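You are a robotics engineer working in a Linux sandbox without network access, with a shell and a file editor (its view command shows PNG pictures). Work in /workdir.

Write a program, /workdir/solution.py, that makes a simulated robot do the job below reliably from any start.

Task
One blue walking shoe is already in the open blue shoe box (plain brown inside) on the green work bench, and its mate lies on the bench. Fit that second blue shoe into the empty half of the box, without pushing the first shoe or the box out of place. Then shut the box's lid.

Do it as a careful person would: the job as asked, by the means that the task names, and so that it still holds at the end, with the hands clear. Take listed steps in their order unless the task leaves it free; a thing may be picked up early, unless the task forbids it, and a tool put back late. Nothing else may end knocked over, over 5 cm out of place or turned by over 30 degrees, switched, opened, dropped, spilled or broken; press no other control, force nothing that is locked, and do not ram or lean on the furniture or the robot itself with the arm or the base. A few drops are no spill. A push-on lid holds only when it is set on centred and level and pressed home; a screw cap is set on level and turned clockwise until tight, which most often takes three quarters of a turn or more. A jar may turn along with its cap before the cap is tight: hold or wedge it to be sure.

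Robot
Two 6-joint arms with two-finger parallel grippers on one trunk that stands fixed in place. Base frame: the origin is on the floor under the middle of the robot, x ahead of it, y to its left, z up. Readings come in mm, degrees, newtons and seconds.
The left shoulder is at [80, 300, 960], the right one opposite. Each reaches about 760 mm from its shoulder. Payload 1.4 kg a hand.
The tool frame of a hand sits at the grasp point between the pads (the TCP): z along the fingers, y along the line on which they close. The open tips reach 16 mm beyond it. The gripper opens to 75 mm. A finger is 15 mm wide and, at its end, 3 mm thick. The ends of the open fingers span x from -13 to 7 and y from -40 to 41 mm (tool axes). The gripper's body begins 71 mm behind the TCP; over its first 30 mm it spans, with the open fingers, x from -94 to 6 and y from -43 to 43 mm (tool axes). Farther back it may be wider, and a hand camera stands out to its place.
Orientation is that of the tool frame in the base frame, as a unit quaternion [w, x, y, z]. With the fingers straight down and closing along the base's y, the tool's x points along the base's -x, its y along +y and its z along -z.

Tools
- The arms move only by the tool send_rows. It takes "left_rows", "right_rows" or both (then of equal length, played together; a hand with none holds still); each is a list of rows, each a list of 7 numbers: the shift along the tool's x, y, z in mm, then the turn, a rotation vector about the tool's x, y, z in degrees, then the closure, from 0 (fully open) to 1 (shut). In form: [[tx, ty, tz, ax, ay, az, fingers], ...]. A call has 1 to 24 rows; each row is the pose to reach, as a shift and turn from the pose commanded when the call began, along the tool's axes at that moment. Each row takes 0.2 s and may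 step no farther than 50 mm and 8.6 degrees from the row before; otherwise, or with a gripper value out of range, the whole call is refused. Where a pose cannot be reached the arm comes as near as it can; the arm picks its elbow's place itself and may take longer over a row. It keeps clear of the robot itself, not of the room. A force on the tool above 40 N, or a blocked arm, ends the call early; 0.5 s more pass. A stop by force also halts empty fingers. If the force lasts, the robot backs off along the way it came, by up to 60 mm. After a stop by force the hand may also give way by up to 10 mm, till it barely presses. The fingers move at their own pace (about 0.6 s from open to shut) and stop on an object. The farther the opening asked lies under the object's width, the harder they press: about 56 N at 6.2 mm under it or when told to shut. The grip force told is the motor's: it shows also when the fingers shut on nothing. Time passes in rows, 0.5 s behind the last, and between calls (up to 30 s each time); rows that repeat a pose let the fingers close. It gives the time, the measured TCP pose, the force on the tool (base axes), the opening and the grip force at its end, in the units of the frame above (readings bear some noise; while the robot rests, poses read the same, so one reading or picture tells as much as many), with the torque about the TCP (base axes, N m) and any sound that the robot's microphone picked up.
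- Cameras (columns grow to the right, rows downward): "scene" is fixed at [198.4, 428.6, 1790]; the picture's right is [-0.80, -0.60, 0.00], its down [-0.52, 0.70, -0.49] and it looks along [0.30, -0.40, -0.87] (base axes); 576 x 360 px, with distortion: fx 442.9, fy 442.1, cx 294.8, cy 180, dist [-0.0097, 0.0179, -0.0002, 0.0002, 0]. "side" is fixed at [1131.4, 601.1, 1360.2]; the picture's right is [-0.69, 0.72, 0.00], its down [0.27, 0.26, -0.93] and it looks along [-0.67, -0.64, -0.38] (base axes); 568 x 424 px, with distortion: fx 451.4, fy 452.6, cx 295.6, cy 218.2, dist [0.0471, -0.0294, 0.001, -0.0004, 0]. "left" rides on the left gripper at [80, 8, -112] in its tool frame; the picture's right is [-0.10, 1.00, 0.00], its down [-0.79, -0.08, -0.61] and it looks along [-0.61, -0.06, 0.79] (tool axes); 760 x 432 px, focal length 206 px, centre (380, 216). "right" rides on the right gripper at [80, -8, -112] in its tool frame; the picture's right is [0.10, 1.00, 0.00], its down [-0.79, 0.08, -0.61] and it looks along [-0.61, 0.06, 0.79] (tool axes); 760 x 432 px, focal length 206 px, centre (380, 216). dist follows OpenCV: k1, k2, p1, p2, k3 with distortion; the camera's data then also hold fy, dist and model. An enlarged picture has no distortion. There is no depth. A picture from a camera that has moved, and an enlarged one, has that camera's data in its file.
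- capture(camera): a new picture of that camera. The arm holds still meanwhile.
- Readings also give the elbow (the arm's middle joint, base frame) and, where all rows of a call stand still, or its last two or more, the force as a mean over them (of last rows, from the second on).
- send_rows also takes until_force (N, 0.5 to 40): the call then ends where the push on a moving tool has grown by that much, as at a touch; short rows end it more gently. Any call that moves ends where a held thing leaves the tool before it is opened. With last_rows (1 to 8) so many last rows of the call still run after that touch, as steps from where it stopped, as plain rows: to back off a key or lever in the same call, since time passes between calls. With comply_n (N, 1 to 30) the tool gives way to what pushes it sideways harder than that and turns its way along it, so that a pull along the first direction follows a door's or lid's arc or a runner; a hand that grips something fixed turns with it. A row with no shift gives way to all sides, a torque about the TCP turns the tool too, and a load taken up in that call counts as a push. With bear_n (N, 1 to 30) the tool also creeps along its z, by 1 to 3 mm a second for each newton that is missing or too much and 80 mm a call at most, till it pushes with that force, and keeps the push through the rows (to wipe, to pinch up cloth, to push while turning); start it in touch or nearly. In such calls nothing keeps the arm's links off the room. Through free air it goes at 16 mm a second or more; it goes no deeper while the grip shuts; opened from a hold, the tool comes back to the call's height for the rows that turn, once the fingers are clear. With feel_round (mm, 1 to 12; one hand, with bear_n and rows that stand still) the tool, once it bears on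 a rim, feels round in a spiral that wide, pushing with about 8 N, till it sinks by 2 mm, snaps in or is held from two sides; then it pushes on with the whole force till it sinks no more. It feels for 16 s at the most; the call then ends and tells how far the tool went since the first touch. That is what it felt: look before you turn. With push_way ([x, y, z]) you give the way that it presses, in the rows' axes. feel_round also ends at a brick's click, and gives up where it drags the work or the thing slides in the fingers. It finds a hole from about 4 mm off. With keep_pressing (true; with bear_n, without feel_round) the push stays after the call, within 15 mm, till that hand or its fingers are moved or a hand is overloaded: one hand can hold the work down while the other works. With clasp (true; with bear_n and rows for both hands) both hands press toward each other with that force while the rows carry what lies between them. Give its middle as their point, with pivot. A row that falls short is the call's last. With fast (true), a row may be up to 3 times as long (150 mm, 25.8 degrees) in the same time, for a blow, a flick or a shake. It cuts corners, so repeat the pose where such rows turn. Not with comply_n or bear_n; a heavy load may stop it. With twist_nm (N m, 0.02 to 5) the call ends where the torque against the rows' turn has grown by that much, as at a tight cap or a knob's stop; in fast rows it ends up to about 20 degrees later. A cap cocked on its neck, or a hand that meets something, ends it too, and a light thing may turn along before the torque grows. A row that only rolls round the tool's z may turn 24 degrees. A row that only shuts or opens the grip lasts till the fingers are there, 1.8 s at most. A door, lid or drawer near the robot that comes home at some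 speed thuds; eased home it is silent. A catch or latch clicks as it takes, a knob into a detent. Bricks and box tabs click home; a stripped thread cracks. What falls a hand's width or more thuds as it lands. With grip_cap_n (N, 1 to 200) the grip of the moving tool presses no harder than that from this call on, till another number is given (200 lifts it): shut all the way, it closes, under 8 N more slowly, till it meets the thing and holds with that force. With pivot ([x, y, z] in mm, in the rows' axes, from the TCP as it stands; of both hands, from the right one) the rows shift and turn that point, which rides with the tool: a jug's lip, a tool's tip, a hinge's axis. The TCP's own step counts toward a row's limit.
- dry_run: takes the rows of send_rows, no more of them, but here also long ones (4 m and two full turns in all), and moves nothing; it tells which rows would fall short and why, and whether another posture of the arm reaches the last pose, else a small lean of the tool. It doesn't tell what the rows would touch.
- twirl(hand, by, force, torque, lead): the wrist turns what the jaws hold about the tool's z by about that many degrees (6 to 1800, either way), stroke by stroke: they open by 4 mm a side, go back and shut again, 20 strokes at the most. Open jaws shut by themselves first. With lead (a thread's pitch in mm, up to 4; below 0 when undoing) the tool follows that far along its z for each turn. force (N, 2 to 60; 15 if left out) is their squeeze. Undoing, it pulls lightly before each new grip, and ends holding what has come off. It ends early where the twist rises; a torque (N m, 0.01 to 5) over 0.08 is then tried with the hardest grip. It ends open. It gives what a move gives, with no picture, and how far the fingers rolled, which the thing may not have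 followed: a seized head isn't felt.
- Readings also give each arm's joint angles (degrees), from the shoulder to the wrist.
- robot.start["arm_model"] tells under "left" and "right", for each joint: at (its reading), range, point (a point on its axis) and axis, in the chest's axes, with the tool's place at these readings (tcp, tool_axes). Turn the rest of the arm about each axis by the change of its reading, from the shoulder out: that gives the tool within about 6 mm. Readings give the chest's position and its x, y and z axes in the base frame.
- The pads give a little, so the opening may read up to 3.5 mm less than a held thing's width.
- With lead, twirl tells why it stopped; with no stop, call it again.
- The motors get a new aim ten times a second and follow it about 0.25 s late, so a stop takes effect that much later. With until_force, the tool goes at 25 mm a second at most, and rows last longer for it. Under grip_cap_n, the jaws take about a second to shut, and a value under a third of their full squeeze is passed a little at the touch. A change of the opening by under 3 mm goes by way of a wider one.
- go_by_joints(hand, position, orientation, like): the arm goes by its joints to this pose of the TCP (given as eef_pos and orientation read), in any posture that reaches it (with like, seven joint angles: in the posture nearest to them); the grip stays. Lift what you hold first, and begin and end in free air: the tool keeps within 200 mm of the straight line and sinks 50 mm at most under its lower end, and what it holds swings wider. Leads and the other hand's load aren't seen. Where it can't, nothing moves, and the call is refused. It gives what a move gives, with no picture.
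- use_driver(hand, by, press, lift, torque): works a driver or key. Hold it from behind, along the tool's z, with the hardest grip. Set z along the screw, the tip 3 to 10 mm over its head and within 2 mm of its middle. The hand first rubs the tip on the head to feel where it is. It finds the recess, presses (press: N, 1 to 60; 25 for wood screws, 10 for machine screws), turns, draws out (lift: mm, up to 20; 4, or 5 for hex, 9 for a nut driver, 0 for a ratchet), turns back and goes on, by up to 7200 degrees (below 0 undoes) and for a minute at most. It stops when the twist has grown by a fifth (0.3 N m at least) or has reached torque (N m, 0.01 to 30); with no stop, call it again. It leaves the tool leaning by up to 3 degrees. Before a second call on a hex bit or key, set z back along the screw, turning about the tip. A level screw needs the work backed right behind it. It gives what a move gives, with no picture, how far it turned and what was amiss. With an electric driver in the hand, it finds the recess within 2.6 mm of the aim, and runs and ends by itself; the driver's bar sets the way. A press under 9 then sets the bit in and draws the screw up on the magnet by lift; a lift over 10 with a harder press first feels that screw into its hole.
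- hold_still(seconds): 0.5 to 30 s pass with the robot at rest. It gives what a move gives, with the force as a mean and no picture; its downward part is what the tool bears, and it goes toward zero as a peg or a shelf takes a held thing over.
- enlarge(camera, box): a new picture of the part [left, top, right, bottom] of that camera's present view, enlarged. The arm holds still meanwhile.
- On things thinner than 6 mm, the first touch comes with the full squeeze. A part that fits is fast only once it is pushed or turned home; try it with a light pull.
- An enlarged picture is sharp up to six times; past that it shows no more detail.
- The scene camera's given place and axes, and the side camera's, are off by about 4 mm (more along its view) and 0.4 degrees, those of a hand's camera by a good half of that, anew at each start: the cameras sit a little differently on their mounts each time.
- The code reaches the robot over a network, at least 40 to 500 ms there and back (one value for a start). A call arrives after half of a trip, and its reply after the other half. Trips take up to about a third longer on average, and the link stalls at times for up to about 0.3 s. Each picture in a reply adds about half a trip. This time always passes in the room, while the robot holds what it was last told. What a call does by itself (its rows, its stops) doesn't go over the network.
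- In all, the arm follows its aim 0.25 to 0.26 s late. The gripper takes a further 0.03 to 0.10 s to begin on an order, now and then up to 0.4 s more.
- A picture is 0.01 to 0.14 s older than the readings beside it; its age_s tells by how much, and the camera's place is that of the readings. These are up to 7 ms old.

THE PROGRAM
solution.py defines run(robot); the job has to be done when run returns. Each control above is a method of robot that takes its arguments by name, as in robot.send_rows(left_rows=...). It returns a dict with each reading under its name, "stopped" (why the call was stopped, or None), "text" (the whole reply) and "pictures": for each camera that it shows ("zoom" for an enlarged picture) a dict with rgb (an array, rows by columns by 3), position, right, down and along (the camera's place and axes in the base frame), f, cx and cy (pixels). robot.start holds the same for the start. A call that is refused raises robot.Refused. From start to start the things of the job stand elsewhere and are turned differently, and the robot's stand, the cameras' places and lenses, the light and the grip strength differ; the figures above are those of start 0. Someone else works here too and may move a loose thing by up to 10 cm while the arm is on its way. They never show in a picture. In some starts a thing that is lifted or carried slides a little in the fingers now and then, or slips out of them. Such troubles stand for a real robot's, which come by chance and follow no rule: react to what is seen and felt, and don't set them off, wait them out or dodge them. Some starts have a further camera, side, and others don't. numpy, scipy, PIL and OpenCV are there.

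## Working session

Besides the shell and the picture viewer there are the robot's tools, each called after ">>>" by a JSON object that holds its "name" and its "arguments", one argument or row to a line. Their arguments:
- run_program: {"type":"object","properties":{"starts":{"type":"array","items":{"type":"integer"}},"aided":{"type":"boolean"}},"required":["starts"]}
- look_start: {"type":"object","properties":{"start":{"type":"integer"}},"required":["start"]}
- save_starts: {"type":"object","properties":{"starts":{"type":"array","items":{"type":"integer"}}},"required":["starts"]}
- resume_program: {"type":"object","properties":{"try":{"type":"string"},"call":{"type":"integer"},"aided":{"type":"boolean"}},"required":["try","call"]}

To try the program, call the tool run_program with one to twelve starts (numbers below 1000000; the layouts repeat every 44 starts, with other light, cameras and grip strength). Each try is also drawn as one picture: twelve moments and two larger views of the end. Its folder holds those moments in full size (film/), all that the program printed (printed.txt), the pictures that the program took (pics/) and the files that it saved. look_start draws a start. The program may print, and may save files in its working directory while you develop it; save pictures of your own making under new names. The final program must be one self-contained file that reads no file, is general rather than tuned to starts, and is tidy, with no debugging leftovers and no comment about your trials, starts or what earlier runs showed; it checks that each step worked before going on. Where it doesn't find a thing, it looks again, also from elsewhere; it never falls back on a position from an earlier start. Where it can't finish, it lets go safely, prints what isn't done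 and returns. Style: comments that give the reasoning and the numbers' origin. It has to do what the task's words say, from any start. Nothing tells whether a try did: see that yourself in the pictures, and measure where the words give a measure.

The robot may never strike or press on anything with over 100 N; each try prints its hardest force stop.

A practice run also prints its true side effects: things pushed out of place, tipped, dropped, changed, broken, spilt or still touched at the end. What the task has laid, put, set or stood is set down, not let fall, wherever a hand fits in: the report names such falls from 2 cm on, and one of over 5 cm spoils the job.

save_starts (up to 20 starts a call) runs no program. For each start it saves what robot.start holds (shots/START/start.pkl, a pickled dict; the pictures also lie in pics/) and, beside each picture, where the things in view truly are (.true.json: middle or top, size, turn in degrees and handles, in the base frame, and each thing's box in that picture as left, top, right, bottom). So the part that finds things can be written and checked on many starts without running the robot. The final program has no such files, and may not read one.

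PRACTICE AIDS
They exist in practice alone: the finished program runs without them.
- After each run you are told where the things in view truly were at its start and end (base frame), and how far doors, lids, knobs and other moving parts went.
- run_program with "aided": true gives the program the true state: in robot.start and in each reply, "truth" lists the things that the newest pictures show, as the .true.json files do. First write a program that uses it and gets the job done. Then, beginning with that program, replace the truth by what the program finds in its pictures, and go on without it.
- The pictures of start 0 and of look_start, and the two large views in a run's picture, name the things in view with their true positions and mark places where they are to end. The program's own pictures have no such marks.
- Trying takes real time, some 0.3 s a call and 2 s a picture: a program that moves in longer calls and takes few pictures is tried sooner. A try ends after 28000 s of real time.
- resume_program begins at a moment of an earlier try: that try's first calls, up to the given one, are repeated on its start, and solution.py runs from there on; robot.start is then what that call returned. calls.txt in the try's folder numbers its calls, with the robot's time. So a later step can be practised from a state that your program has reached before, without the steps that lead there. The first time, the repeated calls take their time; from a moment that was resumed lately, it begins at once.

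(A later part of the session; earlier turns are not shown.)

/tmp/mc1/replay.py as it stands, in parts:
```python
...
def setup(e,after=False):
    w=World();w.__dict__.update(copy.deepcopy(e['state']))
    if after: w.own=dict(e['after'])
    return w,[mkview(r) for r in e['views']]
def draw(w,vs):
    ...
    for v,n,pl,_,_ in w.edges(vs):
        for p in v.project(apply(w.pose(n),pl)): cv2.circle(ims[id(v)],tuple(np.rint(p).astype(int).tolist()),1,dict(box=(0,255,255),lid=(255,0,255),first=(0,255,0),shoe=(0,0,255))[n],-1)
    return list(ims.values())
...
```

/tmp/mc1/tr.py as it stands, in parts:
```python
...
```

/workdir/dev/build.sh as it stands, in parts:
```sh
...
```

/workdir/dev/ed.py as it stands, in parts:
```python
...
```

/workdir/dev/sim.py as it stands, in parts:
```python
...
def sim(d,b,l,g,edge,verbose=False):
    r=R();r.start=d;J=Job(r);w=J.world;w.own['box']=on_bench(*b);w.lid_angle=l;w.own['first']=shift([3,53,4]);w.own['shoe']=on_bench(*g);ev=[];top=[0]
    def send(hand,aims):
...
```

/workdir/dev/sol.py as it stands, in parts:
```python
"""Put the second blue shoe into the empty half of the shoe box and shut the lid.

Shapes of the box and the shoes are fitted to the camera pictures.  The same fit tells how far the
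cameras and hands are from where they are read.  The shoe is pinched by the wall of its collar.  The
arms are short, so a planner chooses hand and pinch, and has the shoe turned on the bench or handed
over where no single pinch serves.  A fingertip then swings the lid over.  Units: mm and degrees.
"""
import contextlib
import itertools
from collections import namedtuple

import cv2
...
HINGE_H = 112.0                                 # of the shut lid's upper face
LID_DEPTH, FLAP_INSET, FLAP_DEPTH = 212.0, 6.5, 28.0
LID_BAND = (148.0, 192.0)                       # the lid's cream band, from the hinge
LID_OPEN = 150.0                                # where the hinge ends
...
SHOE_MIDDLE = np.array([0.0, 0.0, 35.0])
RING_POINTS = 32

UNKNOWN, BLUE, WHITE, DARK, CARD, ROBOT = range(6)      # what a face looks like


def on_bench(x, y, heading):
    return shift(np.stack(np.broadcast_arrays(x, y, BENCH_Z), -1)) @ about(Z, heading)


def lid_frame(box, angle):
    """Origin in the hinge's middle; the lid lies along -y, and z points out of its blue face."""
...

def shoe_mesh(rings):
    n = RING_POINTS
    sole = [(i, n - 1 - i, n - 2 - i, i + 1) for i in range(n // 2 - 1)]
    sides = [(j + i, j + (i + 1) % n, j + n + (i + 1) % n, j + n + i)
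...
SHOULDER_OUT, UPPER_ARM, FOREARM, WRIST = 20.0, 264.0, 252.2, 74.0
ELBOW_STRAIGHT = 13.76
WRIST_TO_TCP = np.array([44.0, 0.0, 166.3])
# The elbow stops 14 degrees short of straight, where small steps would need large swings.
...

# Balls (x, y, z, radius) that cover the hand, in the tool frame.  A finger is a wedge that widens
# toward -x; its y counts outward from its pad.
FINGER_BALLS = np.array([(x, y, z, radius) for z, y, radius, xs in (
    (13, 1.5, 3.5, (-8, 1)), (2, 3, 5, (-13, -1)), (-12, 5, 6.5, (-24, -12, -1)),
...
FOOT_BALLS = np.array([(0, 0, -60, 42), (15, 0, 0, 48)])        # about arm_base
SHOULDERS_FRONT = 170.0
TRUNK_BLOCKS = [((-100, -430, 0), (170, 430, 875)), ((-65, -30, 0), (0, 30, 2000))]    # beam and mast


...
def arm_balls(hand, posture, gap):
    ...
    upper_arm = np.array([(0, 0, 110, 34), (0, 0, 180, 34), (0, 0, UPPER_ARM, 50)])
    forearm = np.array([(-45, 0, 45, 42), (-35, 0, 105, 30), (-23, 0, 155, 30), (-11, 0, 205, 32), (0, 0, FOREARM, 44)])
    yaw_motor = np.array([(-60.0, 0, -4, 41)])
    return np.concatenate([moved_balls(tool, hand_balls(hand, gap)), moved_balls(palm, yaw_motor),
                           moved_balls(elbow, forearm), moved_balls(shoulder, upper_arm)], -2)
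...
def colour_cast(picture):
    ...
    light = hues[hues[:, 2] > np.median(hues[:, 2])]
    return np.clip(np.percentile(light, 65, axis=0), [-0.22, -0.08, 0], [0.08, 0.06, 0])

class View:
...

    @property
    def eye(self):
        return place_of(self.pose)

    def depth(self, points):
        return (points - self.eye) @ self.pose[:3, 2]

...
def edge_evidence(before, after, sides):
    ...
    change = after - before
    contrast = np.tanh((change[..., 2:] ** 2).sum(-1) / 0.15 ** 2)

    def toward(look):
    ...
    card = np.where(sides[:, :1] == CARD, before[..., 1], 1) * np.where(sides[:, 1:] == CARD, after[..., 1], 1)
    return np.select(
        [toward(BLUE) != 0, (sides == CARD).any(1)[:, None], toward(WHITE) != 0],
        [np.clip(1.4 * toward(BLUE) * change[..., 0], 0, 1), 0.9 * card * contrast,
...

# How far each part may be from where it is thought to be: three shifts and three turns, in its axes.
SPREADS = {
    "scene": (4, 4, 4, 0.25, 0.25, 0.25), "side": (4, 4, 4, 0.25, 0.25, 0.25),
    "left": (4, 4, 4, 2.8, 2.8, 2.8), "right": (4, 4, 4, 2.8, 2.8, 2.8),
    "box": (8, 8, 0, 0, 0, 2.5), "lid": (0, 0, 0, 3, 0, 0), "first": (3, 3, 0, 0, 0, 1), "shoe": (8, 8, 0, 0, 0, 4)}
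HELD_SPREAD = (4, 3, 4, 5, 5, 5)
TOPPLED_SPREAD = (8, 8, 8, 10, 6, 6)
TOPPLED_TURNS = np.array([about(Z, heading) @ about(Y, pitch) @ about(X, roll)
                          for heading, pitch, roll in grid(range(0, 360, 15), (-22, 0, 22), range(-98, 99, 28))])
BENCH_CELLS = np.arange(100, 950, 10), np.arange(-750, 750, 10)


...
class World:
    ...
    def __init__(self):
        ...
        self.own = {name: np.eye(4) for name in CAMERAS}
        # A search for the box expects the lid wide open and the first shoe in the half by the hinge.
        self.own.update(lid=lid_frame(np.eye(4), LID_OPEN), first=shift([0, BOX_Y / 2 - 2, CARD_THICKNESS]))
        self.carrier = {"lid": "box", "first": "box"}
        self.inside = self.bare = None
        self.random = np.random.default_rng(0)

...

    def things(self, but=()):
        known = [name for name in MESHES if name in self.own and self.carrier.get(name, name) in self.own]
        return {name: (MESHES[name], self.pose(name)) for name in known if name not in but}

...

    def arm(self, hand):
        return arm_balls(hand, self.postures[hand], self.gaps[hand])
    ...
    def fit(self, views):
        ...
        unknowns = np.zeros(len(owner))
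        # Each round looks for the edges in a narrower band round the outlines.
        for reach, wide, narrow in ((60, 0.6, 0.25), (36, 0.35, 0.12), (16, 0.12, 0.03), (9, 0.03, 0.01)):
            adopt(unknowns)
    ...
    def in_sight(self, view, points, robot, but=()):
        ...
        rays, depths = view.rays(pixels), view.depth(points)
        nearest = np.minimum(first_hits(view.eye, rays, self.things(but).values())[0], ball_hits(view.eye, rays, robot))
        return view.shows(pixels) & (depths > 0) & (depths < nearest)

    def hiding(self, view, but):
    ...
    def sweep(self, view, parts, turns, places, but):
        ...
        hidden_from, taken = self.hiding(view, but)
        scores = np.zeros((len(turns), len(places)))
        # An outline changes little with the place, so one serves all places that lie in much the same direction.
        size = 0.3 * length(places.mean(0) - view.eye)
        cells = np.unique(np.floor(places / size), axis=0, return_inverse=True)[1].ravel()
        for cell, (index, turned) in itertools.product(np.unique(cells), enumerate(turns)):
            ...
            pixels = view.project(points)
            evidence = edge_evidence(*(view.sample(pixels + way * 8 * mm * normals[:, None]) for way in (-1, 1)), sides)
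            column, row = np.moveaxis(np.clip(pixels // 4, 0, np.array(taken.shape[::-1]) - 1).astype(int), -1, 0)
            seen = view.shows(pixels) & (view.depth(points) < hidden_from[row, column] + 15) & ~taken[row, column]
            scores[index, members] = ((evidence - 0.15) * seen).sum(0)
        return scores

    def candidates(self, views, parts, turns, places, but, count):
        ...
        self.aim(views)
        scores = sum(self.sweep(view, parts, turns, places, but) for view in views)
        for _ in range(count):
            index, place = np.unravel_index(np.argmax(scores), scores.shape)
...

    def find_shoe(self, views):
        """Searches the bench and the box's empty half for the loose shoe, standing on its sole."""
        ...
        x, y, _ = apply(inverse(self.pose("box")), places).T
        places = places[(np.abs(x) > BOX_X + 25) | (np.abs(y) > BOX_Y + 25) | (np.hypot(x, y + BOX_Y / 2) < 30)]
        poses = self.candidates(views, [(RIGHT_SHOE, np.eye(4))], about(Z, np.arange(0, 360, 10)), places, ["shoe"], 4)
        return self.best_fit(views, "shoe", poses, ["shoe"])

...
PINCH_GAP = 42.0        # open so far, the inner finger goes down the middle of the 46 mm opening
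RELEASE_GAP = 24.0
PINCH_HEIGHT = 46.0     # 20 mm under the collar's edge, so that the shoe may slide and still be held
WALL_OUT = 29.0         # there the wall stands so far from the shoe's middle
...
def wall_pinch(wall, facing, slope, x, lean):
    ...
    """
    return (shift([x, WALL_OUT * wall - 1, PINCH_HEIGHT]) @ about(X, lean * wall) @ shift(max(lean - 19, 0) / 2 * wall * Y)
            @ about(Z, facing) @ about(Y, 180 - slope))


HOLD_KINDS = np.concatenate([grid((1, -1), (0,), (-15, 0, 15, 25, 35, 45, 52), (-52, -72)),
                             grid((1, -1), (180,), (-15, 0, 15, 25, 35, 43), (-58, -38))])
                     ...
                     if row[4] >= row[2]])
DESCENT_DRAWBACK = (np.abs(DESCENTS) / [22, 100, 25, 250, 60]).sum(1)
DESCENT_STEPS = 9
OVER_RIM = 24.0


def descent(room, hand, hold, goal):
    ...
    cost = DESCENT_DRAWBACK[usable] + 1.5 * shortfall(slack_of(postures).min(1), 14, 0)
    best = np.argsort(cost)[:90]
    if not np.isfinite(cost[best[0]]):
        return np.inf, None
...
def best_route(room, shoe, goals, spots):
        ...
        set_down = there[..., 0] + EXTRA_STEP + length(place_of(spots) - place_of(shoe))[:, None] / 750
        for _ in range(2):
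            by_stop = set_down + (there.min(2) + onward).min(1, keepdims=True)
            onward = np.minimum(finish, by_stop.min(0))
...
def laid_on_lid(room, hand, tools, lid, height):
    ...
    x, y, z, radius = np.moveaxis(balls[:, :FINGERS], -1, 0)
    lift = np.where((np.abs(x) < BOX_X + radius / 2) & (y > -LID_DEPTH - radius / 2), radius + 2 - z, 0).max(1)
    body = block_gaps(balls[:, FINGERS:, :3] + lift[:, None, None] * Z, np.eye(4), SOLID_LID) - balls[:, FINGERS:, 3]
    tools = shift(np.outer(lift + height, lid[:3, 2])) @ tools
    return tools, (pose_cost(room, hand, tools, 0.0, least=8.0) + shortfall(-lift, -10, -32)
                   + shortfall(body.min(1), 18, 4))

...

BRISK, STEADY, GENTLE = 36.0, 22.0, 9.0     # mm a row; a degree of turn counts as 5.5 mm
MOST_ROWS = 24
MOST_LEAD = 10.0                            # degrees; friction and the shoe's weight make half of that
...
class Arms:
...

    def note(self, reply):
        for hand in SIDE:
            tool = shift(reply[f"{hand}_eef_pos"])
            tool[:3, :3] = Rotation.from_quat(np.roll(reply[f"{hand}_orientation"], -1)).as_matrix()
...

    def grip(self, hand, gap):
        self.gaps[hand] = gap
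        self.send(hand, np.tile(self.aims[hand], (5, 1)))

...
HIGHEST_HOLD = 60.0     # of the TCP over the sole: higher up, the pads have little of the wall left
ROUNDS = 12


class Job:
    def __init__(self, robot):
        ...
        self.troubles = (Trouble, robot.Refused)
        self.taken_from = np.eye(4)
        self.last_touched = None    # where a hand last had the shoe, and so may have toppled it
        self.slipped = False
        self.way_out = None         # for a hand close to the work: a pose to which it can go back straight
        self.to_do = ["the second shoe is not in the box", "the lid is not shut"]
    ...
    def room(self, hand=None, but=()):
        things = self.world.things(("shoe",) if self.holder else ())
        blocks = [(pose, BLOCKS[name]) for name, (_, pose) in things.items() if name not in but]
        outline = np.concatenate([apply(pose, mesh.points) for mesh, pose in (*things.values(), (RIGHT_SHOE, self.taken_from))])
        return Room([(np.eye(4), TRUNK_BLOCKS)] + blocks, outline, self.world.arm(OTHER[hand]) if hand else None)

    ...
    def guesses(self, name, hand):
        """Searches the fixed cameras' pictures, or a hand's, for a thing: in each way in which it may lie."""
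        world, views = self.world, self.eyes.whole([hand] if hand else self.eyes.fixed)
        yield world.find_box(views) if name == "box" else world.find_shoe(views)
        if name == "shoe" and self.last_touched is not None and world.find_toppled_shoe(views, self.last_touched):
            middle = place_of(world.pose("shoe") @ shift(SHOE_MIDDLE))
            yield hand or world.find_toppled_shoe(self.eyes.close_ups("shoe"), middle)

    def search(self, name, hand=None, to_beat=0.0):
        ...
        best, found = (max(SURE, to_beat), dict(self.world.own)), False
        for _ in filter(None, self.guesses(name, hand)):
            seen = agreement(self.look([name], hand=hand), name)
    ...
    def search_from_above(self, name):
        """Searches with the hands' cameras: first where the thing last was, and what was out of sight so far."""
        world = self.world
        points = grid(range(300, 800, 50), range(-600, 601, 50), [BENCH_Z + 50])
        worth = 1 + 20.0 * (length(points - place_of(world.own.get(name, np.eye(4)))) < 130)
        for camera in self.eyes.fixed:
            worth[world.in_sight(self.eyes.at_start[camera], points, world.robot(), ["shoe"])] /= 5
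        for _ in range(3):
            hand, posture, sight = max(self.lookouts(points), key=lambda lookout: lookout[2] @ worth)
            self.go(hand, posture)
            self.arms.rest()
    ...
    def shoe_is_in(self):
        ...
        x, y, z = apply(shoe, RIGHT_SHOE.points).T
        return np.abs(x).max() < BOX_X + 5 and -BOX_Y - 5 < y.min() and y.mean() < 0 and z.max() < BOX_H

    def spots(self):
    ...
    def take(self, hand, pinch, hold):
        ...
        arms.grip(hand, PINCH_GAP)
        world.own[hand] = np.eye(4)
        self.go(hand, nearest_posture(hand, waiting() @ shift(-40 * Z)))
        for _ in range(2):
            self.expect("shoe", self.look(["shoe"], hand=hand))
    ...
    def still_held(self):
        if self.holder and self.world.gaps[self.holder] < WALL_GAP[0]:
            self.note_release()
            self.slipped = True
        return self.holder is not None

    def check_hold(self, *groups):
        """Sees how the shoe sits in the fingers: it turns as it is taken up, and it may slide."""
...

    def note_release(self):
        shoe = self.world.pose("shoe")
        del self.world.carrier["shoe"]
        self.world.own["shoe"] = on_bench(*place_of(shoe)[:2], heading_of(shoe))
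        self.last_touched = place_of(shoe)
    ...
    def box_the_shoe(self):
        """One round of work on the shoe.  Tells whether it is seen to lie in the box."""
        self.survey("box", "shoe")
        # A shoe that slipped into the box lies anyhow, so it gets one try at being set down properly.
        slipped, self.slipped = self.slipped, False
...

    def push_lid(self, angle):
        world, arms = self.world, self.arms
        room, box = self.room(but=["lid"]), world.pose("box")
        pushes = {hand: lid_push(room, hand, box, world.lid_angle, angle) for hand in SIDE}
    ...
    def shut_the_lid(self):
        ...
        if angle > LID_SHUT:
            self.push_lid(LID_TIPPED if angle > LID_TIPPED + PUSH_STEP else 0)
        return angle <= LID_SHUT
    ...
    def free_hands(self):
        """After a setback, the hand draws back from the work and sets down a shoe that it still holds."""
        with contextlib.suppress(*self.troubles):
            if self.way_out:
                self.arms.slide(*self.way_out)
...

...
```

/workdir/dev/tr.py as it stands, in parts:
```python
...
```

```bash
cd /workdir/runs; for s in 572013 748017; do echo == $s; sed 's/look //; s/  */ /g' 015_start$s/dbg.txt | cut -c1-150; done; cd ../dev; python tr.py 015_start748017 1 300 | grep -o "^[0-9]* .... box[^ ]*"; python tr.py 015_start572013 1 300 | grep -o "^[0-9]* .... box[^ ]*"
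```

```text
== 572013
 5 box[ 0. -1.2 0.8] lid+3 sc.bo=0.33/139 si.bo=0.19/301
 10 box[1.8 2.3 0.5] lid+1 shoe[-104. -285.2 -4. 103.8 0. ] sc.bo=0.76/21 si.bo=0.14/32 si.sh=0.04/16
 15 box[-0.8 -0.7 0.7] lid+3 sc.bo=0.62/296 si.bo=0.24/342
 20 sc.bo=0.61/296 si.bo=0.24/344
 25 sc.sh=0.06/134 si.bo=0.64/66 si.sh=0.14/154
 32 box[ 7.8 -2.7 0.6] lid+2 shoe[ 2.7 0.4 0. -1.4 0. ] sc.bo=0.04/84 sc.sh=0.00/204 si.bo=0.00/127 si.sh=0.00/328 le.bo=0.61/169 le.sh=0.54/45
 40 sc.bo=0.85/51 si.sh=0.02/295 le.bo=0.48/38
 48 box[0.5 0.4 0.1] lid+2 shoe[ 0.3 -1.4 0. -0.6 0. ] sc.bo=0.00/95 sc.sh=0.00/204 si.bo=0.00/124 si.sh=0.00/330 ri.bo=0.73/159 ri.sh=0.80/90
route 0.4 right [1,180,43,-58,7.0] None 49
 56 box[2.5 2.1 0.6] lid+0 shoe[ 0.1 -2.2 0. -0.6 0. ] sc.bo=0.01/94 sc.sh=0.00/203 si.bo=0.00/93 si.sh=0.00/332 ri.bo=0.76/170 ri.sh=0.83/119
 62 box[10.1 4.8 0. ] lid-0 shoe[ 1. -6.3 0. -1.2 0. ] sc.bo=0.01/84 sc.sh=0.00/172 si.bo=0.00/62 si.sh=0.00/304 ri.bo=0.72/172 ri.sh=0.81/122
 75 box[13. 5.4 1.1] lid-1 shoe[ 1.3 -11.2 2.8 3.3 5.7] sc.bo=0.02/67 sc.sh=0.01/227 si.bo=0.08/25 si.sh=0.01/200 ri.bo=0.23/57 ri.sh=0.70/50
 81 box[-0.9 2.6 0.8] lid+2 shoe[-1.6 -1.3 3.1 -0.4 -0.5] sc.bo=0.65/286 sc.sh=0.51/109 si.bo=0.19/240 si.sh=0.64/70 ri.bo=0.54/29 ri.sh=0.64/65
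 86 box[-0.7 0.2 0.7] lid+3 shoe[-2.2 -0.9 2.5 -1. -0.6] sc.bo=0.65/282 sc.sh=0.56/103 si.bo=0.19/323 si.sh=0.67/83
 95 box[-2.8 1.5 0.8] lid+2 shoe[-1. -0.8 2.7 -0.5 -0.2] sc.bo=0.64/281 sc.sh=0.59/102 si.bo=0.19/246 si.sh=0.73/74 ri.bo=0.64/33 ri.sh=0.69/82
100 box[-1.3 -0.3 0.8] lid+3 shoe[-2.7 -0. 2.6 -0.7 0.3] sc.bo=0.64/282 sc.sh=0.64/98 si.bo=0.19/322 si.sh=0.75/86
106 box[-2.9 2. 0.8] lid+3 shoe[-0.5 -1.2 1.4 -1.4 0.5] sc.bo=0.64/274 sc.sh=0.68/96 si.bo=0.22/290 si.sh=0.60/52 ri.bo=0.71/68 ri.sh=0.73/89
111 box[-1.8 -0.3 0.7] lid+3 shoe[-1.7 -0.6 2.8 -1.3 0.5] sc.bo=0.65/274 sc.sh=0.75/84 si.bo=0.22/313 si.sh=0.64/57
120 box[-2.6 1.7 0.7] lid+3 shoe[-0.3 -1. 0. -1. 0. ] sc.bo=0.64/268 sc.sh=0.70/94 si.bo=0.21/312 si.sh=0.62/57 ri.bo=0.77/87 ri.sh=0.82/139
125 box[-1.1 -0.1 0.7] lid+3 shoe[ 0.1 -0.1 0. -0.8 0. ] sc.bo=0.61/293 sc.sh=0.75/134 si.bo=0.25/329 si.sh=0.76/83
130 sc.bo=0.61/295 sc.sh=0.75/133 si.bo=0.25/329 si.sh=0.75/84
135 sc.bo=0.58/233 sc.sh=0.75/102 si.bo=0.24/237 si.sh=0.74/60
140 sc.bo=0.61/295 sc.sh=0.73/132 si.bo=0.25/329 si.sh=0.74/85
146 box[-0.6 1.7 0.6] lid+1 shoe[ 0.3 -0.4 0. -0.7 0. ] sc.bo=0.53/200 sc.sh=0.74/100 si.bo=0.24/237 si.sh=0.74/61 le.bo=0.73/91
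151 box[-0.4 -0.2 0.8] lid+3 shoe[-0.1 0. 0. -0.7 0. ] sc.bo=0.56/255 sc.sh=0.75/133 si.bo=0.26/332 si.sh=0.74/86
# 155 ['heard: thud']
161 box[ 2.2 3.9 -0.1] lid-0 shoe[ 1.3 -4.2 0. 1.6 0. ] sc.bo=0.49/126 si.bo=0.24/333
166 box[-1.8 74.4 -0.1] lid-0 shoe[ 70.8 -10. 0. 2.7 0. ] sc.bo=0.58/98 sc.sh=0.71/18 si.bo=0.28/287 si.sh=0.02/42
166 Looking again: the box is no longer where it was.
170 box[-2.5 77.1 -0.1] lid-0 shoe[ 73.7 -10.1 0. 3.6 0. ] sc.bo=0.27/247 sc.sh=0.73/20 si.bo=0.28/282 si.sh=0.00/45
175 sc.bo=0.68/255 sc.sh=0.73/24 si.bo=0.24/333
180 sc.bo=0.68/255 sc.sh=0.70/20 si.bo=0.24/333
185 sc.bo=0.69/258 sc.sh=0.70/21 si.bo=0.24/334
185 Done: both shoes are in the box, and its lid is shut.
cpu 385 calls 185
== 748017
 5 box[0.2 7.5 0.2] lid+2 sc.bo=0.85/161 si.bo=0.81/240
 10 box[ 0.7 3.9 -0.2] lid+1 shoe[-17.4 77.1 -4. 16.5 0. ] sc.bo=0.89/24 si.bo=0.80/153 si.sh=0.36/30
 15 box[1.1 7.1 0.2] lid+2 sc.bo=0.81/161 si.bo=0.65/363
 20 sc.bo=0.89/23 si.bo=0.62/285 si.sh=0.37/32
 27 sc.sh=0.00/180 si.bo=0.10/86 si.sh=0.00/77 ri.bo=0.78/163 ri.sh=0.72/101
route 6.9 right [1,180,35,-38,-25] (array([330., 100.]), -100) 153
route 2.7 right [1,180,15,-58,7.0] (array([ 430., -140.]), 160) 197
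 35 box[2.6 4.4 0.5] lid+3 shoe[ 6.1 1.1 0. -0.4 0. ] sc.bo=0.86/67 sc.sh=0.00/75 si.bo=0.68/257 si.sh=0.00/41 ri.bo=0.50/67 ri.sh=0.62/84
 45 box[-1.2 -6.5 0.5] lid+6 shoe[ 3.3 -10.1 0. -0.4 0. ] sc.bo=0.61/280 sc.sh=0.00/119 si.bo=0.66/234 si.sh=0.00/38
 51 sc.bo=0.56/339 sc.sh=0.00/373 si.bo=0.52/478 si.sh=0.00/107
 56 sc.bo=0.60/283 sc.sh=0.00/113 si.bo=0.66/359 si.sh=0.00/19
 60 si.sh=0.09/35
 67 box[0.6 3.4 0.2] lid+5 shoe[-0.8 1.5 0. 0.7 0. ] sc.bo=0.42/53 sc.sh=0.00/261 si.bo=0.12/118 si.sh=0.00/89 ri.bo=0.61/93 ri.sh=0.78/110
route 2.5 right [1,180,43,-38,7.0] (array([355., 190.]), -120) 121
 75 box[ 2.7 6.3 -0.1] lid+1 shoe[-3.1 1.7 0. -0.9 0. ] sc.bo=0.39/57 sc.sh=0.00/220 si.bo=0.10/93 si.sh=0.00/91 ri.bo=0.87/201 ri.sh=0.68/108
 79 box[-5.5 4.9 0.4] lid+5 shoe[ 15. 470.4 0. 120.9 0. ] si.sh=0.15/44
 85 box[ 0. 7.4 -0.1] lid+1 shoe[-14.4 -61.6 0. -14.7 0. ] sc.bo=0.44/63 sc.sh=0.00/201 si.bo=0.15/119 si.sh=0.00/82 ri.bo=0.92/176 ri.sh=0.10/105
 89 box[-5.6 11.7 -0.1] lid+5 shoe[-77.5 396.6 0. -55.8 0. ] si.sh=0.37/15
 89 Looking again: the shoe is no longer where it was.
 95 sc.bo=0.59/343 sc.sh=0.00/346 si.bo=0.53/474 si.sh=0.00/100
100 sc.bo=0.60/283 sc.sh=0.00/102 si.bo=0.66/355 si.sh=0.00/18
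104 si.sh=0.15/75
111 box[-4.3 7.5 0.9] lid+6 shoe[ 0.2 2.9 0. -0.1 0. ] sc.sh=0.00/293 si.bo=0.00/72 si.sh=0.00/81 ri.bo=0.57/112 ri.sh=0.74/112
route 2.8 right [-1,180,35,-38,7.0] (array([355., 130.]), -100) 89
119 box[-4. 10.1 1.2] lid+2 shoe[-1.2 4.6 0. -1. 0. ] sc.sh=0.00/260 si.bo=0.00/73 si.sh=0.00/79 ri.bo=0.83/211 ri.sh=0.68/90
123 box[-3.4 8.8 1. ] lid+5 shoe[ 13.3 414.4 0. -47.8 0. ] si.sh=0.01/64
130 box[-4.3 11.9 1.5] lid+3 shoe[ 3.3 5.3 0. -1.1 0. ] sc.sh=0.00/228 si.bo=0.00/74 si.sh=0.00/83 ri.bo=0.85/210 ri.sh=0.77/98
141 box[0.3 8.3 0.6] lid+1 shoe[ 2.3 3.9 7.4 1. -4.6] sc.sh=0.06/218 si.bo=0.00/61 si.sh=0.27/80 ri.bo=0.86/222 ri.sh=0.43/72
147 box[0. 6.3 0.3] lid+1 shoe[ 1. -1.5 2. -0.2 1.2] sc.bo=0.89/39 sc.sh=0.80/90 si.bo=0.43/172 si.sh=0.43/129 ri.bo=0.88/65 ri.sh=0.53/52
163 sc.bo=0.62/251 sc.sh=0.83/248 si.bo=0.64/506 si.sh=0.64/233
route 1.0 left [-1,0,45,-72,7.0] None 89
170 box[1.6 0.8 0.4] lid+1 shoe[ 1.5 -0.4 0. -0.9 0. ] sc.bo=0.79/50 sc.sh=0.84/171 si.bo=0.70/67 si.sh=0.66/154 le.bo=0.76/222 le.sh=0.72/108
176 box[2.1 0.1 0.3] lid+1 shoe[ 1. -0.5 0. -0.7 0. ] sc.bo=0.77/50 sc.sh=0.84/152 si.bo=0.65/126 si.sh=0.72/118 le.bo=0.76/229 le.sh=0.68/121
187 box[1.4 2.1 0.4] lid+1 shoe[ 2.1 -2.7 1.1 -0.4 1. ] sc.bo=0.89/38 sc.sh=0.82/136 si.bo=0.53/134 si.sh=0.64/33 le.bo=0.73/204 le.sh=0.72/96
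193 box[-2.4 -1.1 0.3] lid+1 shoe[ 0.1 -1.6 1.4 0. 0.7] sc.bo=0.58/239 sc.sh=0.86/105 si.bo=0.70/331 si.sh=0.55/167 le.bo=0.64/97 le.sh=0.79/95
199 box[-3.5 -1.3 0.3] lid+1 shoe[-0.7 -1.5 1.7 0.5 -0.6] sc.bo=0.57/239 sc.sh=0.83/112 si.bo=0.70/309 si.sh=0.56/166 le.bo=0.57/73 le.sh=0.79/104
206 box[-2.6 -2.2 0.3] lid+1 shoe[-0.8 -0.8 1.9 -0.5 0.5] sc.bo=0.57/185 sc.sh=0.76/70 si.bo=0.73/310 si.sh=0.51/63 le.bo=0.81/145 le.sh=0.73/47
217 box[-2.5 -2.3 0.3] lid+1 shoe[-0.9 -1.1 0. -0.4 0. ] sc.bo=0.59/263 sc.sh=0.88/47 si.bo=0.75/328 si.sh=0.50/17 le.bo=0.81/151 le.sh=0.65/54
221 box[-0.5 0.1 0.3] lid+1 shoe[-1.2 -2.3 0. -0.2 0. ] sc.bo=0.62/278 sc.sh=0.92/73 si.bo=0.65/379 si.sh=0.49/14
226 sc.bo=0.59/281 sc.sh=0.79/86 si.bo=0.64/242
232 box[-4.8 -4.4 0.4] lid+6 shoe[-1.3 -2.2 0. -0.3 0. ] sc.bo=0.60/281 sc.sh=0.80/87 si.bo=0.66/246
# 236 ['heard: thud']
242 box[-0.6 1.3 0. ] lid-0 shoe[2.8 3.8 0. 0.1 0. ] sc.bo=0.66/267 si.bo=0.69/331
246 box[-0. 0.9 0. ] lid-0 shoe[3.4 3.4 0. 0.1 0. ] sc.bo=0.66/268 si.bo=0.70/332
251 sc.bo=0.66/268 si.bo=0.69/332
251 Done: both shoes are in the box, and its lid is shut.
cpu 247 calls 251
1 capt box[600,62,833,175,0]
1 capt box[506,39,833,-86,0]
154 send box[507,38,833,-86,0]
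```

```bash
cd /workdir/dev; export OMP_NUM_THREADS=1 OPENBLAS_NUM_THREADS=1; sh build.sh; cp -r src /tmp/src_before_tidy; cat > x3.py <<'E'
from replay import *
o=[]
for r in sorted(glob.glob('../runs/01[0-3]*/log.pkl')):
    L,C=pickle.load(open(r,'rb'))
    first_send=[i for i,c in enumerate(C) if c[0]=='send_rows'][0]
    e=[e for e in L if e['call']>first_send][0];w,vs=setup(e);vs=vs[:len({v.camera for v in vs})];f=w.fit(vs);a=agreement(f,'first');own=dict(w.own);alt=[]
    for y,h in((1,180),(-1,0),(-1,180)):
        w.own={**own,'first':shift([0,53.5*y,4])@about(Z,h)};alt.append(agreement(w.fit(vs),'first'))
    o.append('%s:%.2f/%d(%s)'%(r[17:-8],a,sum(len(p) for (c,n),p in f.items() if n=='first'),' '.join('%.2f'%x for x in alt)))
print(*o,sep='  ')
E
python x3.py; awk 'length>118{print FILENAME": "FNR": "length}' src/*.py | tr '\n' ' '; python -m pyflakes sol.py; python -m pycodestyle --version
```

```text
0:0.87/366(0.33 0.11 0.06)  1:0.79/174(0.26 0.02 0.02)  10:0.83/223(0.26 0.09 0.07)  16:0.75/119(0.36 0.02 0.01)  19:0.89/247(0.24 0.06 0.08)  20:0.87/265(0.28 0.02 0.01)  26:0.82/184(0.27 0.02 0.03)  5:0.77/226(0.25 0.03 0.01)  8:0.76/210(0.30 0.02 0.02)  9:0.77/184(0.33 0.04 0.01)  11:0.92/88(0.24 0.02 0.05)  12:0.92/73(0.46 0.04 0.03)  19:0.92/71(0.08 0.09 0.07)  21:0.95/91(0.54 0.02 0.00)  23:0.85/64(0.10 0.11 0.06)  27:0.93/75(0.34 0.04 0.02)  28:0.92/65(0.33 0.06 0.02)  30:0.74/108(0.26 0.01 0.01)  14:0.82/125(0.34 0.01 0.01)  15:0.87/124(0.34 0.02 0.02)  18:0.94/75(0.40 0.02 0.03)  22:0.90/110(0.30 0.07 0.06)  24:0.91/83(0.10 0.07 0.07)  25:0.88/122(0.28 0.05 0.07)  29:0.77/77(0.36 0.00 0.00)  31:0.94/87(0.43 0.04 0.03)  44:0.78/76(0.39 0.00 0.00)  63:0.88/82(0.06 0.08 0.07)  51:0.77/287(0.27 0.21 0.09)  52:0.79/207(0.21 0.20 0.13)  53:0.84/218(0.26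 0.22 0.11)  54:0.74/139(0.22 0.06 0.03)  55:0.88/98(0.34 0.00 0.00)  56:0.78/181(0.21 0.06 0.15)
src/c_arm.py: 93: 120 src/d_vision.py: 305: 120 src/d_vision.py: 337: 120 src/d_vision.py: 379: 119 src/e_plan.py: 181: 123 src/e_plan.py: 284: 119 src/g_job.py: 47: 128 src/g_job.py: 343: 119 
python3.13: No module named pyflakes
python3.13: No module named pycodestyle
```

```bash
cd /workdir/dev; export OMP_NUM_THREADS=1 OPENBLAS_NUM_THREADS=1; sed -i 's/"first"/"first shoe"/g' src/*.py; python - <<'E'
from ed import sub
s=open('src/a_geometry.py').read()
open('src/a_geometry.py','w').write('''"""Put the second blue shoe into the empty half of the shoe box and shut the lid.

Shapes of the box and the shoes are fitted to the camera pictures.  The same fit tells how far the
cameras and hands are from where they are read.  The shoe is pinched by the wall of its collar, which
leaves room for the fingers inside the box.  The arms are short, so a planner chooses hand and pinch;
where no single pinch serves, it has the shoe set down on the bench and taken anew.  A fingertip then
swings the lid over.  Each step ends with a look, and is done again if it has not worked.

Units: mm and degrees.
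"""
'''+s[s.index('import contextlib'):])
sub('b','UNKNOWN, BLUE, WHITE, DARK, CARD, ROBOT = range(6)      #','UNKNOWN, BLUE, WHITE, DARK, CARD = range(5)     #')
sub('b','''LID_DEPTH, FLAP_INSET, FLAP_DEPTH = 212.0, 6.5, 28.0
''','''LID_DEPTH = 212.0                               # from the hinge to the fold of its tuck-in flap
FLAP_INSET, FLAP_DEPTH = 6.5, 28.0              # the flap is narrower than the lid by the inset a side
''')
sub('b','''def shoe_mesh(rings):
''','''def shoe_mesh(rings):
    """White up to the third ring, blue above it and dark inside."""
''')
sub('c','''ELBOW_STRAIGHT = 13.76
''','''ELBOW_STRAIGHT = 13.76      # the forearm is cranked, so the elbow reads this when the arm is straight
''')
sub('c','''    forearm = np.array([(-45, 0, 45, 42), (-35, 0, 105, 30), (-23, 0, 155, 30), (-11, 0, 205, 32), (0, 0, FOREARM, 44)])
''','''    forearm = np.array([(-45, 0, 45, 42), (-35, 0, 105, 30), (-23, 0, 155, 30), (-11, 0, 205, 32),
                        (0, 0, FOREARM, 44)])
''')
sub('c','''# Balls (x, y, z, radius) that cover the hand, in the tool frame.  A finger is a wedge that widens
# toward -x; its y counts outward from its pad.
''','''# Balls (x, y, z, radius) that cover the hand, in the tool frame, after the gripper's given sizes and its
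# outline in pictures.  A finger is a wedge that widens toward -x; its y counts outward from its pad.
''')
sub('c','''SHOULDERS_FRONT = 170.0
TRUNK_BLOCKS = [((-100, -430, 0), (170, 430, 875)), ((-65, -30, 0), (0, 30, 2000))]    # beam and mast
''','''TRUNK_FRONT = 170.0
TRUNK_BLOCKS = [((-100, -430, 0), (TRUNK_FRONT, 430, 875)), ((-65, -30, 0), (0, 30, 2000))]     # beam and mast
''')
sub('e','SHOULDERS_FRONT','TRUNK_FRONT')
# vision
sub('d','''    return np.clip(np.percentile(light, 65, axis=0), [-0.22, -0.08, 0], [0.08, 0.06, 0])''',
'''    # They are white to beige, so the bluer of them are taken; the limits guard against a view full of wood.
    return np.clip(np.percentile(light, 65, axis=0), [-0.22, -0.08, 0], [0.08, 0.06, 0])''')
sub('d','''    contrast = np.tanh((change[..., 2:] ** 2).sum(-1) / 0.15 ** 2)
''','''    contrast = np.tanh((change[..., 2:] ** 2).sum(-1) / 0.15 ** 2)      # a 15 % step stands out of the grain
''')
sub('d','''    return np.select(
''','''    # Blue is rare in the room, and so the best sign; a white edge is the weakest.
    return np.select(
''')
sub('d','''# How far each part may be from where it is thought to be: three shifts and three turns, in its axes.
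SPREADS = {
    "scene": (4, 4, 4, 0.25, 0.25, 0.25), "side": (4, 4, 4, 0.25, 0.25, 0.25),
    "left": (4, 4, 4, 2.8, 2.8, 2.8), "right": (4, 4, 4, 2.8, 2.8, 2.8),
    "box": (8, 8, 0, 0, 0, 2.5), "lid": (0, 0, 0, 3, 0, 0), "first shoe": (3, 3, 0, 0, 0, 1), "shoe": (8, 8, 0, 0, 0, 4)}
''','''# How far each part may be from where it is thought to be: three shifts and three turns, in its axes.
# For cameras and hands these are the robot's stated errors; for things, about a step of their search.
SPREADS = {
    "scene": (4, 4, 4, 0.25, 0.25, 0.25), "side": (4, 4, 4, 0.25, 0.25, 0.25),
    "left": (4, 4, 4, 2.8, 2.8, 2.8), "right": (4, 4, 4, 2.8, 2.8, 2.8),
    "box": (8, 8, 0, 0, 0, 2.5), "lid": (0, 0, 0, 3, 0, 0),
    "first shoe": (3, 3, 0, 0, 0, 1), "shoe": (8, 8, 0, 0, 0, 4)}
''')
sub('d','''BENCH_CELLS = np.arange(100, 950, 10), np.arange(-750, 750, 10)
''','''BENCH_CELLS = np.arange(100, 950, 10), np.arange(-750, 750, 10)     # x and y of all that the arms reach
''')
sub('d','''        # A search for the box expects the lid wide open and the first shoe in the half by the hinge.
        self.own.update(lid=lid_frame(np.eye(4), LID_OPEN), first=shift([0, BOX_Y / 2 - 2, CARD_THICKNESS]))
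        self.carrier = {"lid": "box", "first shoe": "box"}
        self.inside = self.bare = None
''','''        # The box is first sought as an open one with a shoe in it; lid and shoe are then fitted in turn.
        self.own.update({"lid": lid_frame(np.eye(4), LID_OPEN), "first shoe": IN_BOX[0]})
        self.carrier = {"lid": "box", "first shoe": "box"}
        self.inside = self.bare = None      # see map_bench
''')
sub('b','''def on_bench(''','''# A shoe in the box's frame: in the middle of either half, with its toe to either end.
IN_BOX = np.array([shift([0, half * (BOX_Y - CARD_THICKNESS) / 2, CARD_THICKNESS]) @ about(Z, heading)
                   for half in (1, -1) for heading in (0, 180)])

UNKNOWN, BLUE, WHITE, DARK, CARD = range(5)     # what a face looks like


def on_bench(''')
sub('b','''RING_POINTS = 32

UNKNOWN, BLUE, WHITE, DARK, CARD = range(5)     # what a face looks like

''','''RING_POINTS = 32
''')
sub('d','''    def arm(self, hand):''','''    @property
    def empty_half(self):
        """The sign of y, in the box's frame, of the half that the first shoe leaves free."""
        return -np.sign(self.own["first shoe"][1, 3])

    def arm(self, hand):''')
sub('d','''    def things(self, but=()):
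''','''    def things(self, but=()):
        """The mesh and the pose of each thing that has been found."""
''')
sub('d','''        # Each round looks for the edges in a narrower band round the outlines.
''','''        # Each round looks for the edges within fewer pixels of the outlines.  Within a round, the pull of
        # an edge fades over a distance that shrinks from a wide to a narrow part of the spreads.
''')
sub('d','''        nearest = np.minimum(first_hits(view.eye, rays, self.things(but).values())[0], ball_hits(view.eye, rays, robot))
        return view.shows(pixels) & (depths > 0) & (depths < nearest)
''','''        nearest, _ = first_hits(view.eye, rays, self.things(but).values())
        return view.shows(pixels) & (depths > 0) & (depths < np.minimum(nearest, ball_hits(view.eye, rays, robot)))
''')
sub('d','''            evidence = edge_evidence(*(view.sample(pixels + way * 8 * mm * normals[:, None]) for way in (-1, 1)), sides)
''','''            aside = 8 * mm * normals[:, None]       # half a step of the places
            evidence = edge_evidence(view.sample(pixels - aside), view.sample(pixels + aside), sides)
''')
sub('d','''            scores[index, members] = ((evidence - 0.15) * seen).sum(0)
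''','''            scores[index, members] = ((evidence - 0.15) * seen).sum(0)      # less what clutter gives by chance
''')
sub('d','''        scores = sum(self.sweep(view, parts, turns, places, but) for view in views)
''','''        scores = np.zeros((len(turns), len(places)))
        for view in views:
            scores += self.sweep(view, parts, turns, places, but)
''')
sub('d','''    def find_shoe(self, views):''','''    def find_first_shoe(self, views):
        return self.best_fit(views, "first shoe", IN_BOX, ["first shoe"])

    def find_shoe(self, views):''')
sub('d','''        places = places[(np.abs(x) > BOX_X + 25) | (np.abs(y) > BOX_Y + 25) | (np.hypot(x, y + BOX_Y / 2) < 30)]
        poses = self.candidates(views, [(RIGHT_SHOE, np.eye(4))], about(Z, np.arange(0, 360, 10)), places, ["shoe"], 4)
''','''        beside_box = (np.abs(x) > BOX_X + 25) | (np.abs(y) > BOX_Y + 25)
        places = places[beside_box | (np.hypot(x, y - self.empty_half * BOX_Y / 2) < 30)]
        turns = about(Z, np.arange(0, 360, 10))
        poses = self.candidates(views, [(RIGHT_SHOE, np.eye(4))], turns, places, ["shoe"], 4)
''')
# plan
sub('e','''    return (shift([x, WALL_OUT * wall - 1, PINCH_HEIGHT]) @ about(X, lean * wall) @ shift(max(lean - 19, 0) / 2 * wall * Y)
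            @ about(Z, facing) @ about(Y, 180 - slope))


''','''    on_wall = shift([x, WALL_OUT * wall - 1, PINCH_HEIGHT]) @ about(X, lean * wall)
    return on_wall @ shift(max(lean - 19, 0) / 2 * wall * Y) @ about(Z, facing) @ about(Y, 180 - slope)


# Wall, facing, slope and x.  The slopes end where the inner finger meets the collar's heel or tongue.
''')
sub('e','''RELEASE_GAP = 24.0
''','''RELEASE_GAP = 24.0      # frees the wall by 8 mm a side, and keeps the outer finger off the box
''')
sub('e','''DESCENT_DRAWBACK = (np.abs(DESCENTS) / [22, 100, 25, 250, 60]).sum(1)
DESCENT_STEPS = 9
OVER_RIM = 24.0
''','''DESCENT_DRAWBACK = (np.abs(DESCENTS) / [22, 100, 25, 250, 60]).sum(1)       # landing level matters most
DESCENT_STEPS = 9
OVER_RIM = 24.0         # more than the arm sags under the shoe
''')
sub('e','''    best = np.argsort(cost)[:90]
''','''    # Clearances are slow to reckon, so only the best ways so far are checked, for the shoe and then the arm.
    best = np.argsort(cost)[:90]
''')
sub('e','''        for _ in range(2):
            by_stop''','''        for _ in range(2):      # each pass allows one more stop
            by_stop''')
sub('e','''    body = block_gaps(balls[:, FINGERS:, :3] + lift[:, None, None] * Z, np.eye(4), SOLID_LID) - balls[:, FINGERS:, 3]
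''','''    body = balls[:, FINGERS:]
    body_gap = (block_gaps(body[..., :3] + lift[:, None, None] * Z, np.eye(4), SOLID_LID) - body[..., 3]).min(1)
''')
sub('e','shortfall(body.min(1), 18, 4)','shortfall(body_gap, 18, 4)')
sub('e','''    lift = np.where((np.abs(x) < BOX_X + radius / 2) & (y > -LID_DEPTH - radius / 2), radius + 2 - z, 0).max(1)
''','''    over_lid = (np.abs(x) < BOX_X + radius / 2) & (y > -LID_DEPTH - radius / 2)
    lift = np.where(over_lid, radius + 2 - z, 0).max(1)
''')
# robot
sub('f','''BRISK, STEADY, GENTLE = 36.0, 22.0, 9.0     # mm a row; a degree of turn counts as 5.5 mm
''','''# A row may step 50 mm and 8.6 degrees, so a degree of turn counts as 5.5 mm.
BRISK, STEADY, GENTLE = 36.0, 22.0, 9.0     # mm a row: with an empty hand, with the shoe, close to things
''')
sub('f','''    def note(self, reply):
''','''    def note(self, reply):
        """Takes over the readings of a reply."""
''')
sub('f','''    def grip(self, hand, gap):
''','''    def grip(self, hand, gap):
        """Sets the opening; five rows give the fingers the second that they need."""
''')
# job
sub('g','''ROUNDS = 12
''','''ROUNDS = 12             # the longest route takes five rounds; the rest are for setbacks
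''')
sub('g','''        self.taken_from = np.eye(4)
''','''        self.taken_from = np.eye(4)     # the shoe's pose when it was last taken up
''')
sub('g','''        self.last_touched = None    # where''','''        self.last_touched = None        # where''')
sub('g','''        self.way_out = None         # for''','''        self.way_out = None             # for''')
sub('g','''        things = self.world.things(("shoe",) if self.holder else ())
''','''        """The obstacles: the trunk, the things that are not held and, for a given hand, the other arm."""
        things = self.world.things(["shoe"] if self.holder else [])
''')
sub('g','''        outline = np.concatenate([apply(pose, mesh.points) for mesh, pose in (*things.values(), (RIGHT_SHOE, self.taken_from))])
''','''        work = [*things.values(), (RIGHT_SHOE, self.taken_from)]
        outline = np.concatenate([apply(pose, mesh.points) for mesh, pose in work])
''')
sub('g','''        yield world.find_box(views) if name == "box" else world.find_shoe(views)
        if name == "shoe" and self.last_touched is not None and world.find_toppled_shoe(views, self.last_touched):
            middle = place_of(world.pose("shoe") @ shift(SHOE_MIDDLE))
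            yield hand or world.find_toppled_shoe(self.eyes.close_ups("shoe"), middle)
''','''        find = {"box": world.find_box, "first shoe": world.find_first_shoe, "shoe": world.find_shoe}[name]
        if find(views):
            yield
        if name == "shoe" and self.last_touched is not None and world.find_toppled_shoe(views, self.last_touched):
            # A fixed camera's whole picture tells the place, but is too coarse to tell which way up it lies.
            if not hand:
                world.find_toppled_shoe(self.eyes.close_ups("shoe"), place_of(world.pose("shoe") @ shift(SHOE_MIDDLE)))
            yield
''')
sub('g','''        """Searches the fixed cameras' pictures, or a hand's, for a thing: in each way in which it may lie."""''',
'''        """Searches the fixed cameras' pictures, or a hand's, for a thing, and pauses at each guess at its pose."""''')
sub('g','for _ in filter(None, self.guesses(name, hand)):','for _ in self.guesses(name, hand):')
sub('g','''        worth = 1 + 20.0 * (length(points - place_of(world.own.get(name, np.eye(4)))) < 130)
''','''        worth = np.ones(len(points))
        if name in world.things():
            worth[length(points - place_of(world.pose(name))) < 130] = 20
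''')
sub('g','''        first_side = self.world.own["first shoe"][1, 3] - SHOE_SURFACE[..., 1].max()
        middle = (first_side + CARD_THICKNESS - BOX_Y) / 2
        return self.world.pose("box") @ shift([0, middle, CARD_THICKNESS]) @ about(Z, [0, 180])

    def shoe_is_in(self):
''','''        world = self.world
        by_first = world.own["first shoe"][1, 3] + world.empty_half * SHOE_SURFACE[..., 1].max()
        by_wall = world.empty_half * (BOX_Y - CARD_THICKNESS)
        return world.pose("box") @ shift([0, (by_first + by_wall) / 2, CARD_THICKNESS]) @ about(Z, [0, 180])

    def shoe_is_in(self):
        """Whether it lies in the empty half, under the rim and, give or take the fit's 5 mm, within the walls."""
''')
sub('g','''        return np.abs(x).max() < BOX_X + 5 and -BOX_Y - 5 < y.min() and y.mean() < 0 and z.max() < BOX_H
''','''        within_walls = np.abs(x).max() < BOX_X + 5 and np.abs(y).max() < BOX_Y + 5
        return within_walls and y.mean() * self.world.empty_half > 0 and z.max() < BOX_H
''')
sub('g','''        world.own[hand] = np.eye(4)
        self.go(hand, nearest_posture(hand, waiting() @ shift(-40 * Z)))
''','''        # The hand's error changes with its posture, so it is measured afresh, 40 mm short and then on the spot.
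        world.own[hand] = np.eye(4)
        self.go(hand, nearest_posture(hand, waiting() @ shift(-40 * Z)))
''')
sub('g','''    def note_release(self):
''','''    def note_release(self):
        """The shoe is expected to stand right under where it was held."""
''')
sub('g','''        self.survey("box", "shoe")
        # A shoe that''','''        # The first shoe is sought only while its mate cannot be in the box, where it could be taken for it.
        self.survey(*(["box", "first shoe", "shoe"] if self.last_touched is None else ["box", "shoe"]))
        # A shoe that''')
sub('g','''    def push_lid(self, angle):
''','''    def push_lid(self, angle):
        """Swings the lid to this angle with the hand that can do it best, and sees where it stays."""
''')
sub('g','''            self.push_lid(LID_TIPPED if''','''            # A lid that has stuck on its way down is pushed right home.
            self.push_lid(LID_TIPPED if''')
sub('g','''        spots = np.concatenate([[on_bench(*place_of(self.taken_from)[:2], heading_of(self.taken_from))], self.spots()])
''','''        spots = np.concatenate([[stood_up(self.taken_from)], self.spots()])
''')
sub('g','''on_bench(*place_of(shoe)[:2], heading_of(shoe))''','stood_up(shoe)')
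sub('b','''def lid_frame(''','''def stood_up(pose):
    return on_bench(*place_of(pose)[:2], heading_of(pose))


def lid_frame(''')
sub('g','''        self.note_release()
        self.way_out = None
        arms.grip(hand, RELEASE_GAP)
        self.lift(hand, self.world.read[hand])
''','''        self.release()

    def release(self):
        hand, self.way_out = self.holder, None
        self.note_release()
        self.arms.grip(hand, RELEASE_GAP)
        self.lift(hand, self.world.read[hand])
''')
sub('g','''        self.let_go(steps[[max(lowest - 5, 0), lowest]] @ self.world.read[hand])
''','''        with contextlib.suppress(*self.troubles):
            self.let_go(steps[[max(lowest - 5, 0), lowest]] @ self.world.read[hand])
        # Where the way down was blocked, the shoe already rests on something.
        if self.holder:
            self.release()
''')
E
sed -i 's/let_go/set_down/g' src/g_job.py
sed -i "s/w.own\['first'\]/w.own['first shoe']/" sim.py; sed -i "s/first=(0,255,0),shoe=(0,0,255))\[n\]/first=(0,255,0),shoe=(0,0,255))[n.split()[0]]/; s/^    if after: w.own=dict(e\['after'\])/&\n    for d in (w.own,w.carrier):\n        if 'first' in d: d['first shoe']=d.pop('first')/" replay.py
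sh build.sh; awk 'length>120{print FILENAME": "FNR": "length}' src/*.py; python - <<'E'
import re,ast
s=open('sol.py').read();t=ast.parse(s)
names=set()
for n in ast.walk(t):
    if isinstance(n,(ast.FunctionDef,ast.ClassDef)): names.add(n.name)
    if isinstance(n,ast.Name) and isinstance(n.ctx,ast.Store): names.add(n.id)
    if isinstance(n,ast.alias): names.add(n.asname or n.name)
print('unused',[n for n in names if len(re.findall(r'\b'+n+r'\b',s))<2])
for f in ast.walk(t):
    if isinstance(f,ast.FunctionDef):
        st={n.id for n in ast.walk(f) if isinstance(n,ast.Name) and isinstance(n.ctx,ast.Store)}|{a.arg for a in f.args.args};ld={n.id for n in ast.walk(f) if isinstance(n,ast.Name) and isinstance(n.ctx,ast.Load)}
        if st-ld-{'_'}: print(f.name,st-ld)
E
python sim.py 0 7 19
```

```text
unused []
0 d r[1,180,43,-58,7.0] bench l[-1,0,45,-72,7.0] box {m22 L36@2} d OK top 364 36s
7 r[1,0,25,-72,7.0] box d OK top 154 14s
19 d r[-1,0,15,-72,7.0] box {m22 L39@9} d OK top 363 27s
```

```bash
cd /workdir/dev; python - <<'E'
from ed import sub
sub('d','max(len(together), 20)','max(len(together), 40)')
E
sh build.sh noside dropin
```

```text
(no output)
```

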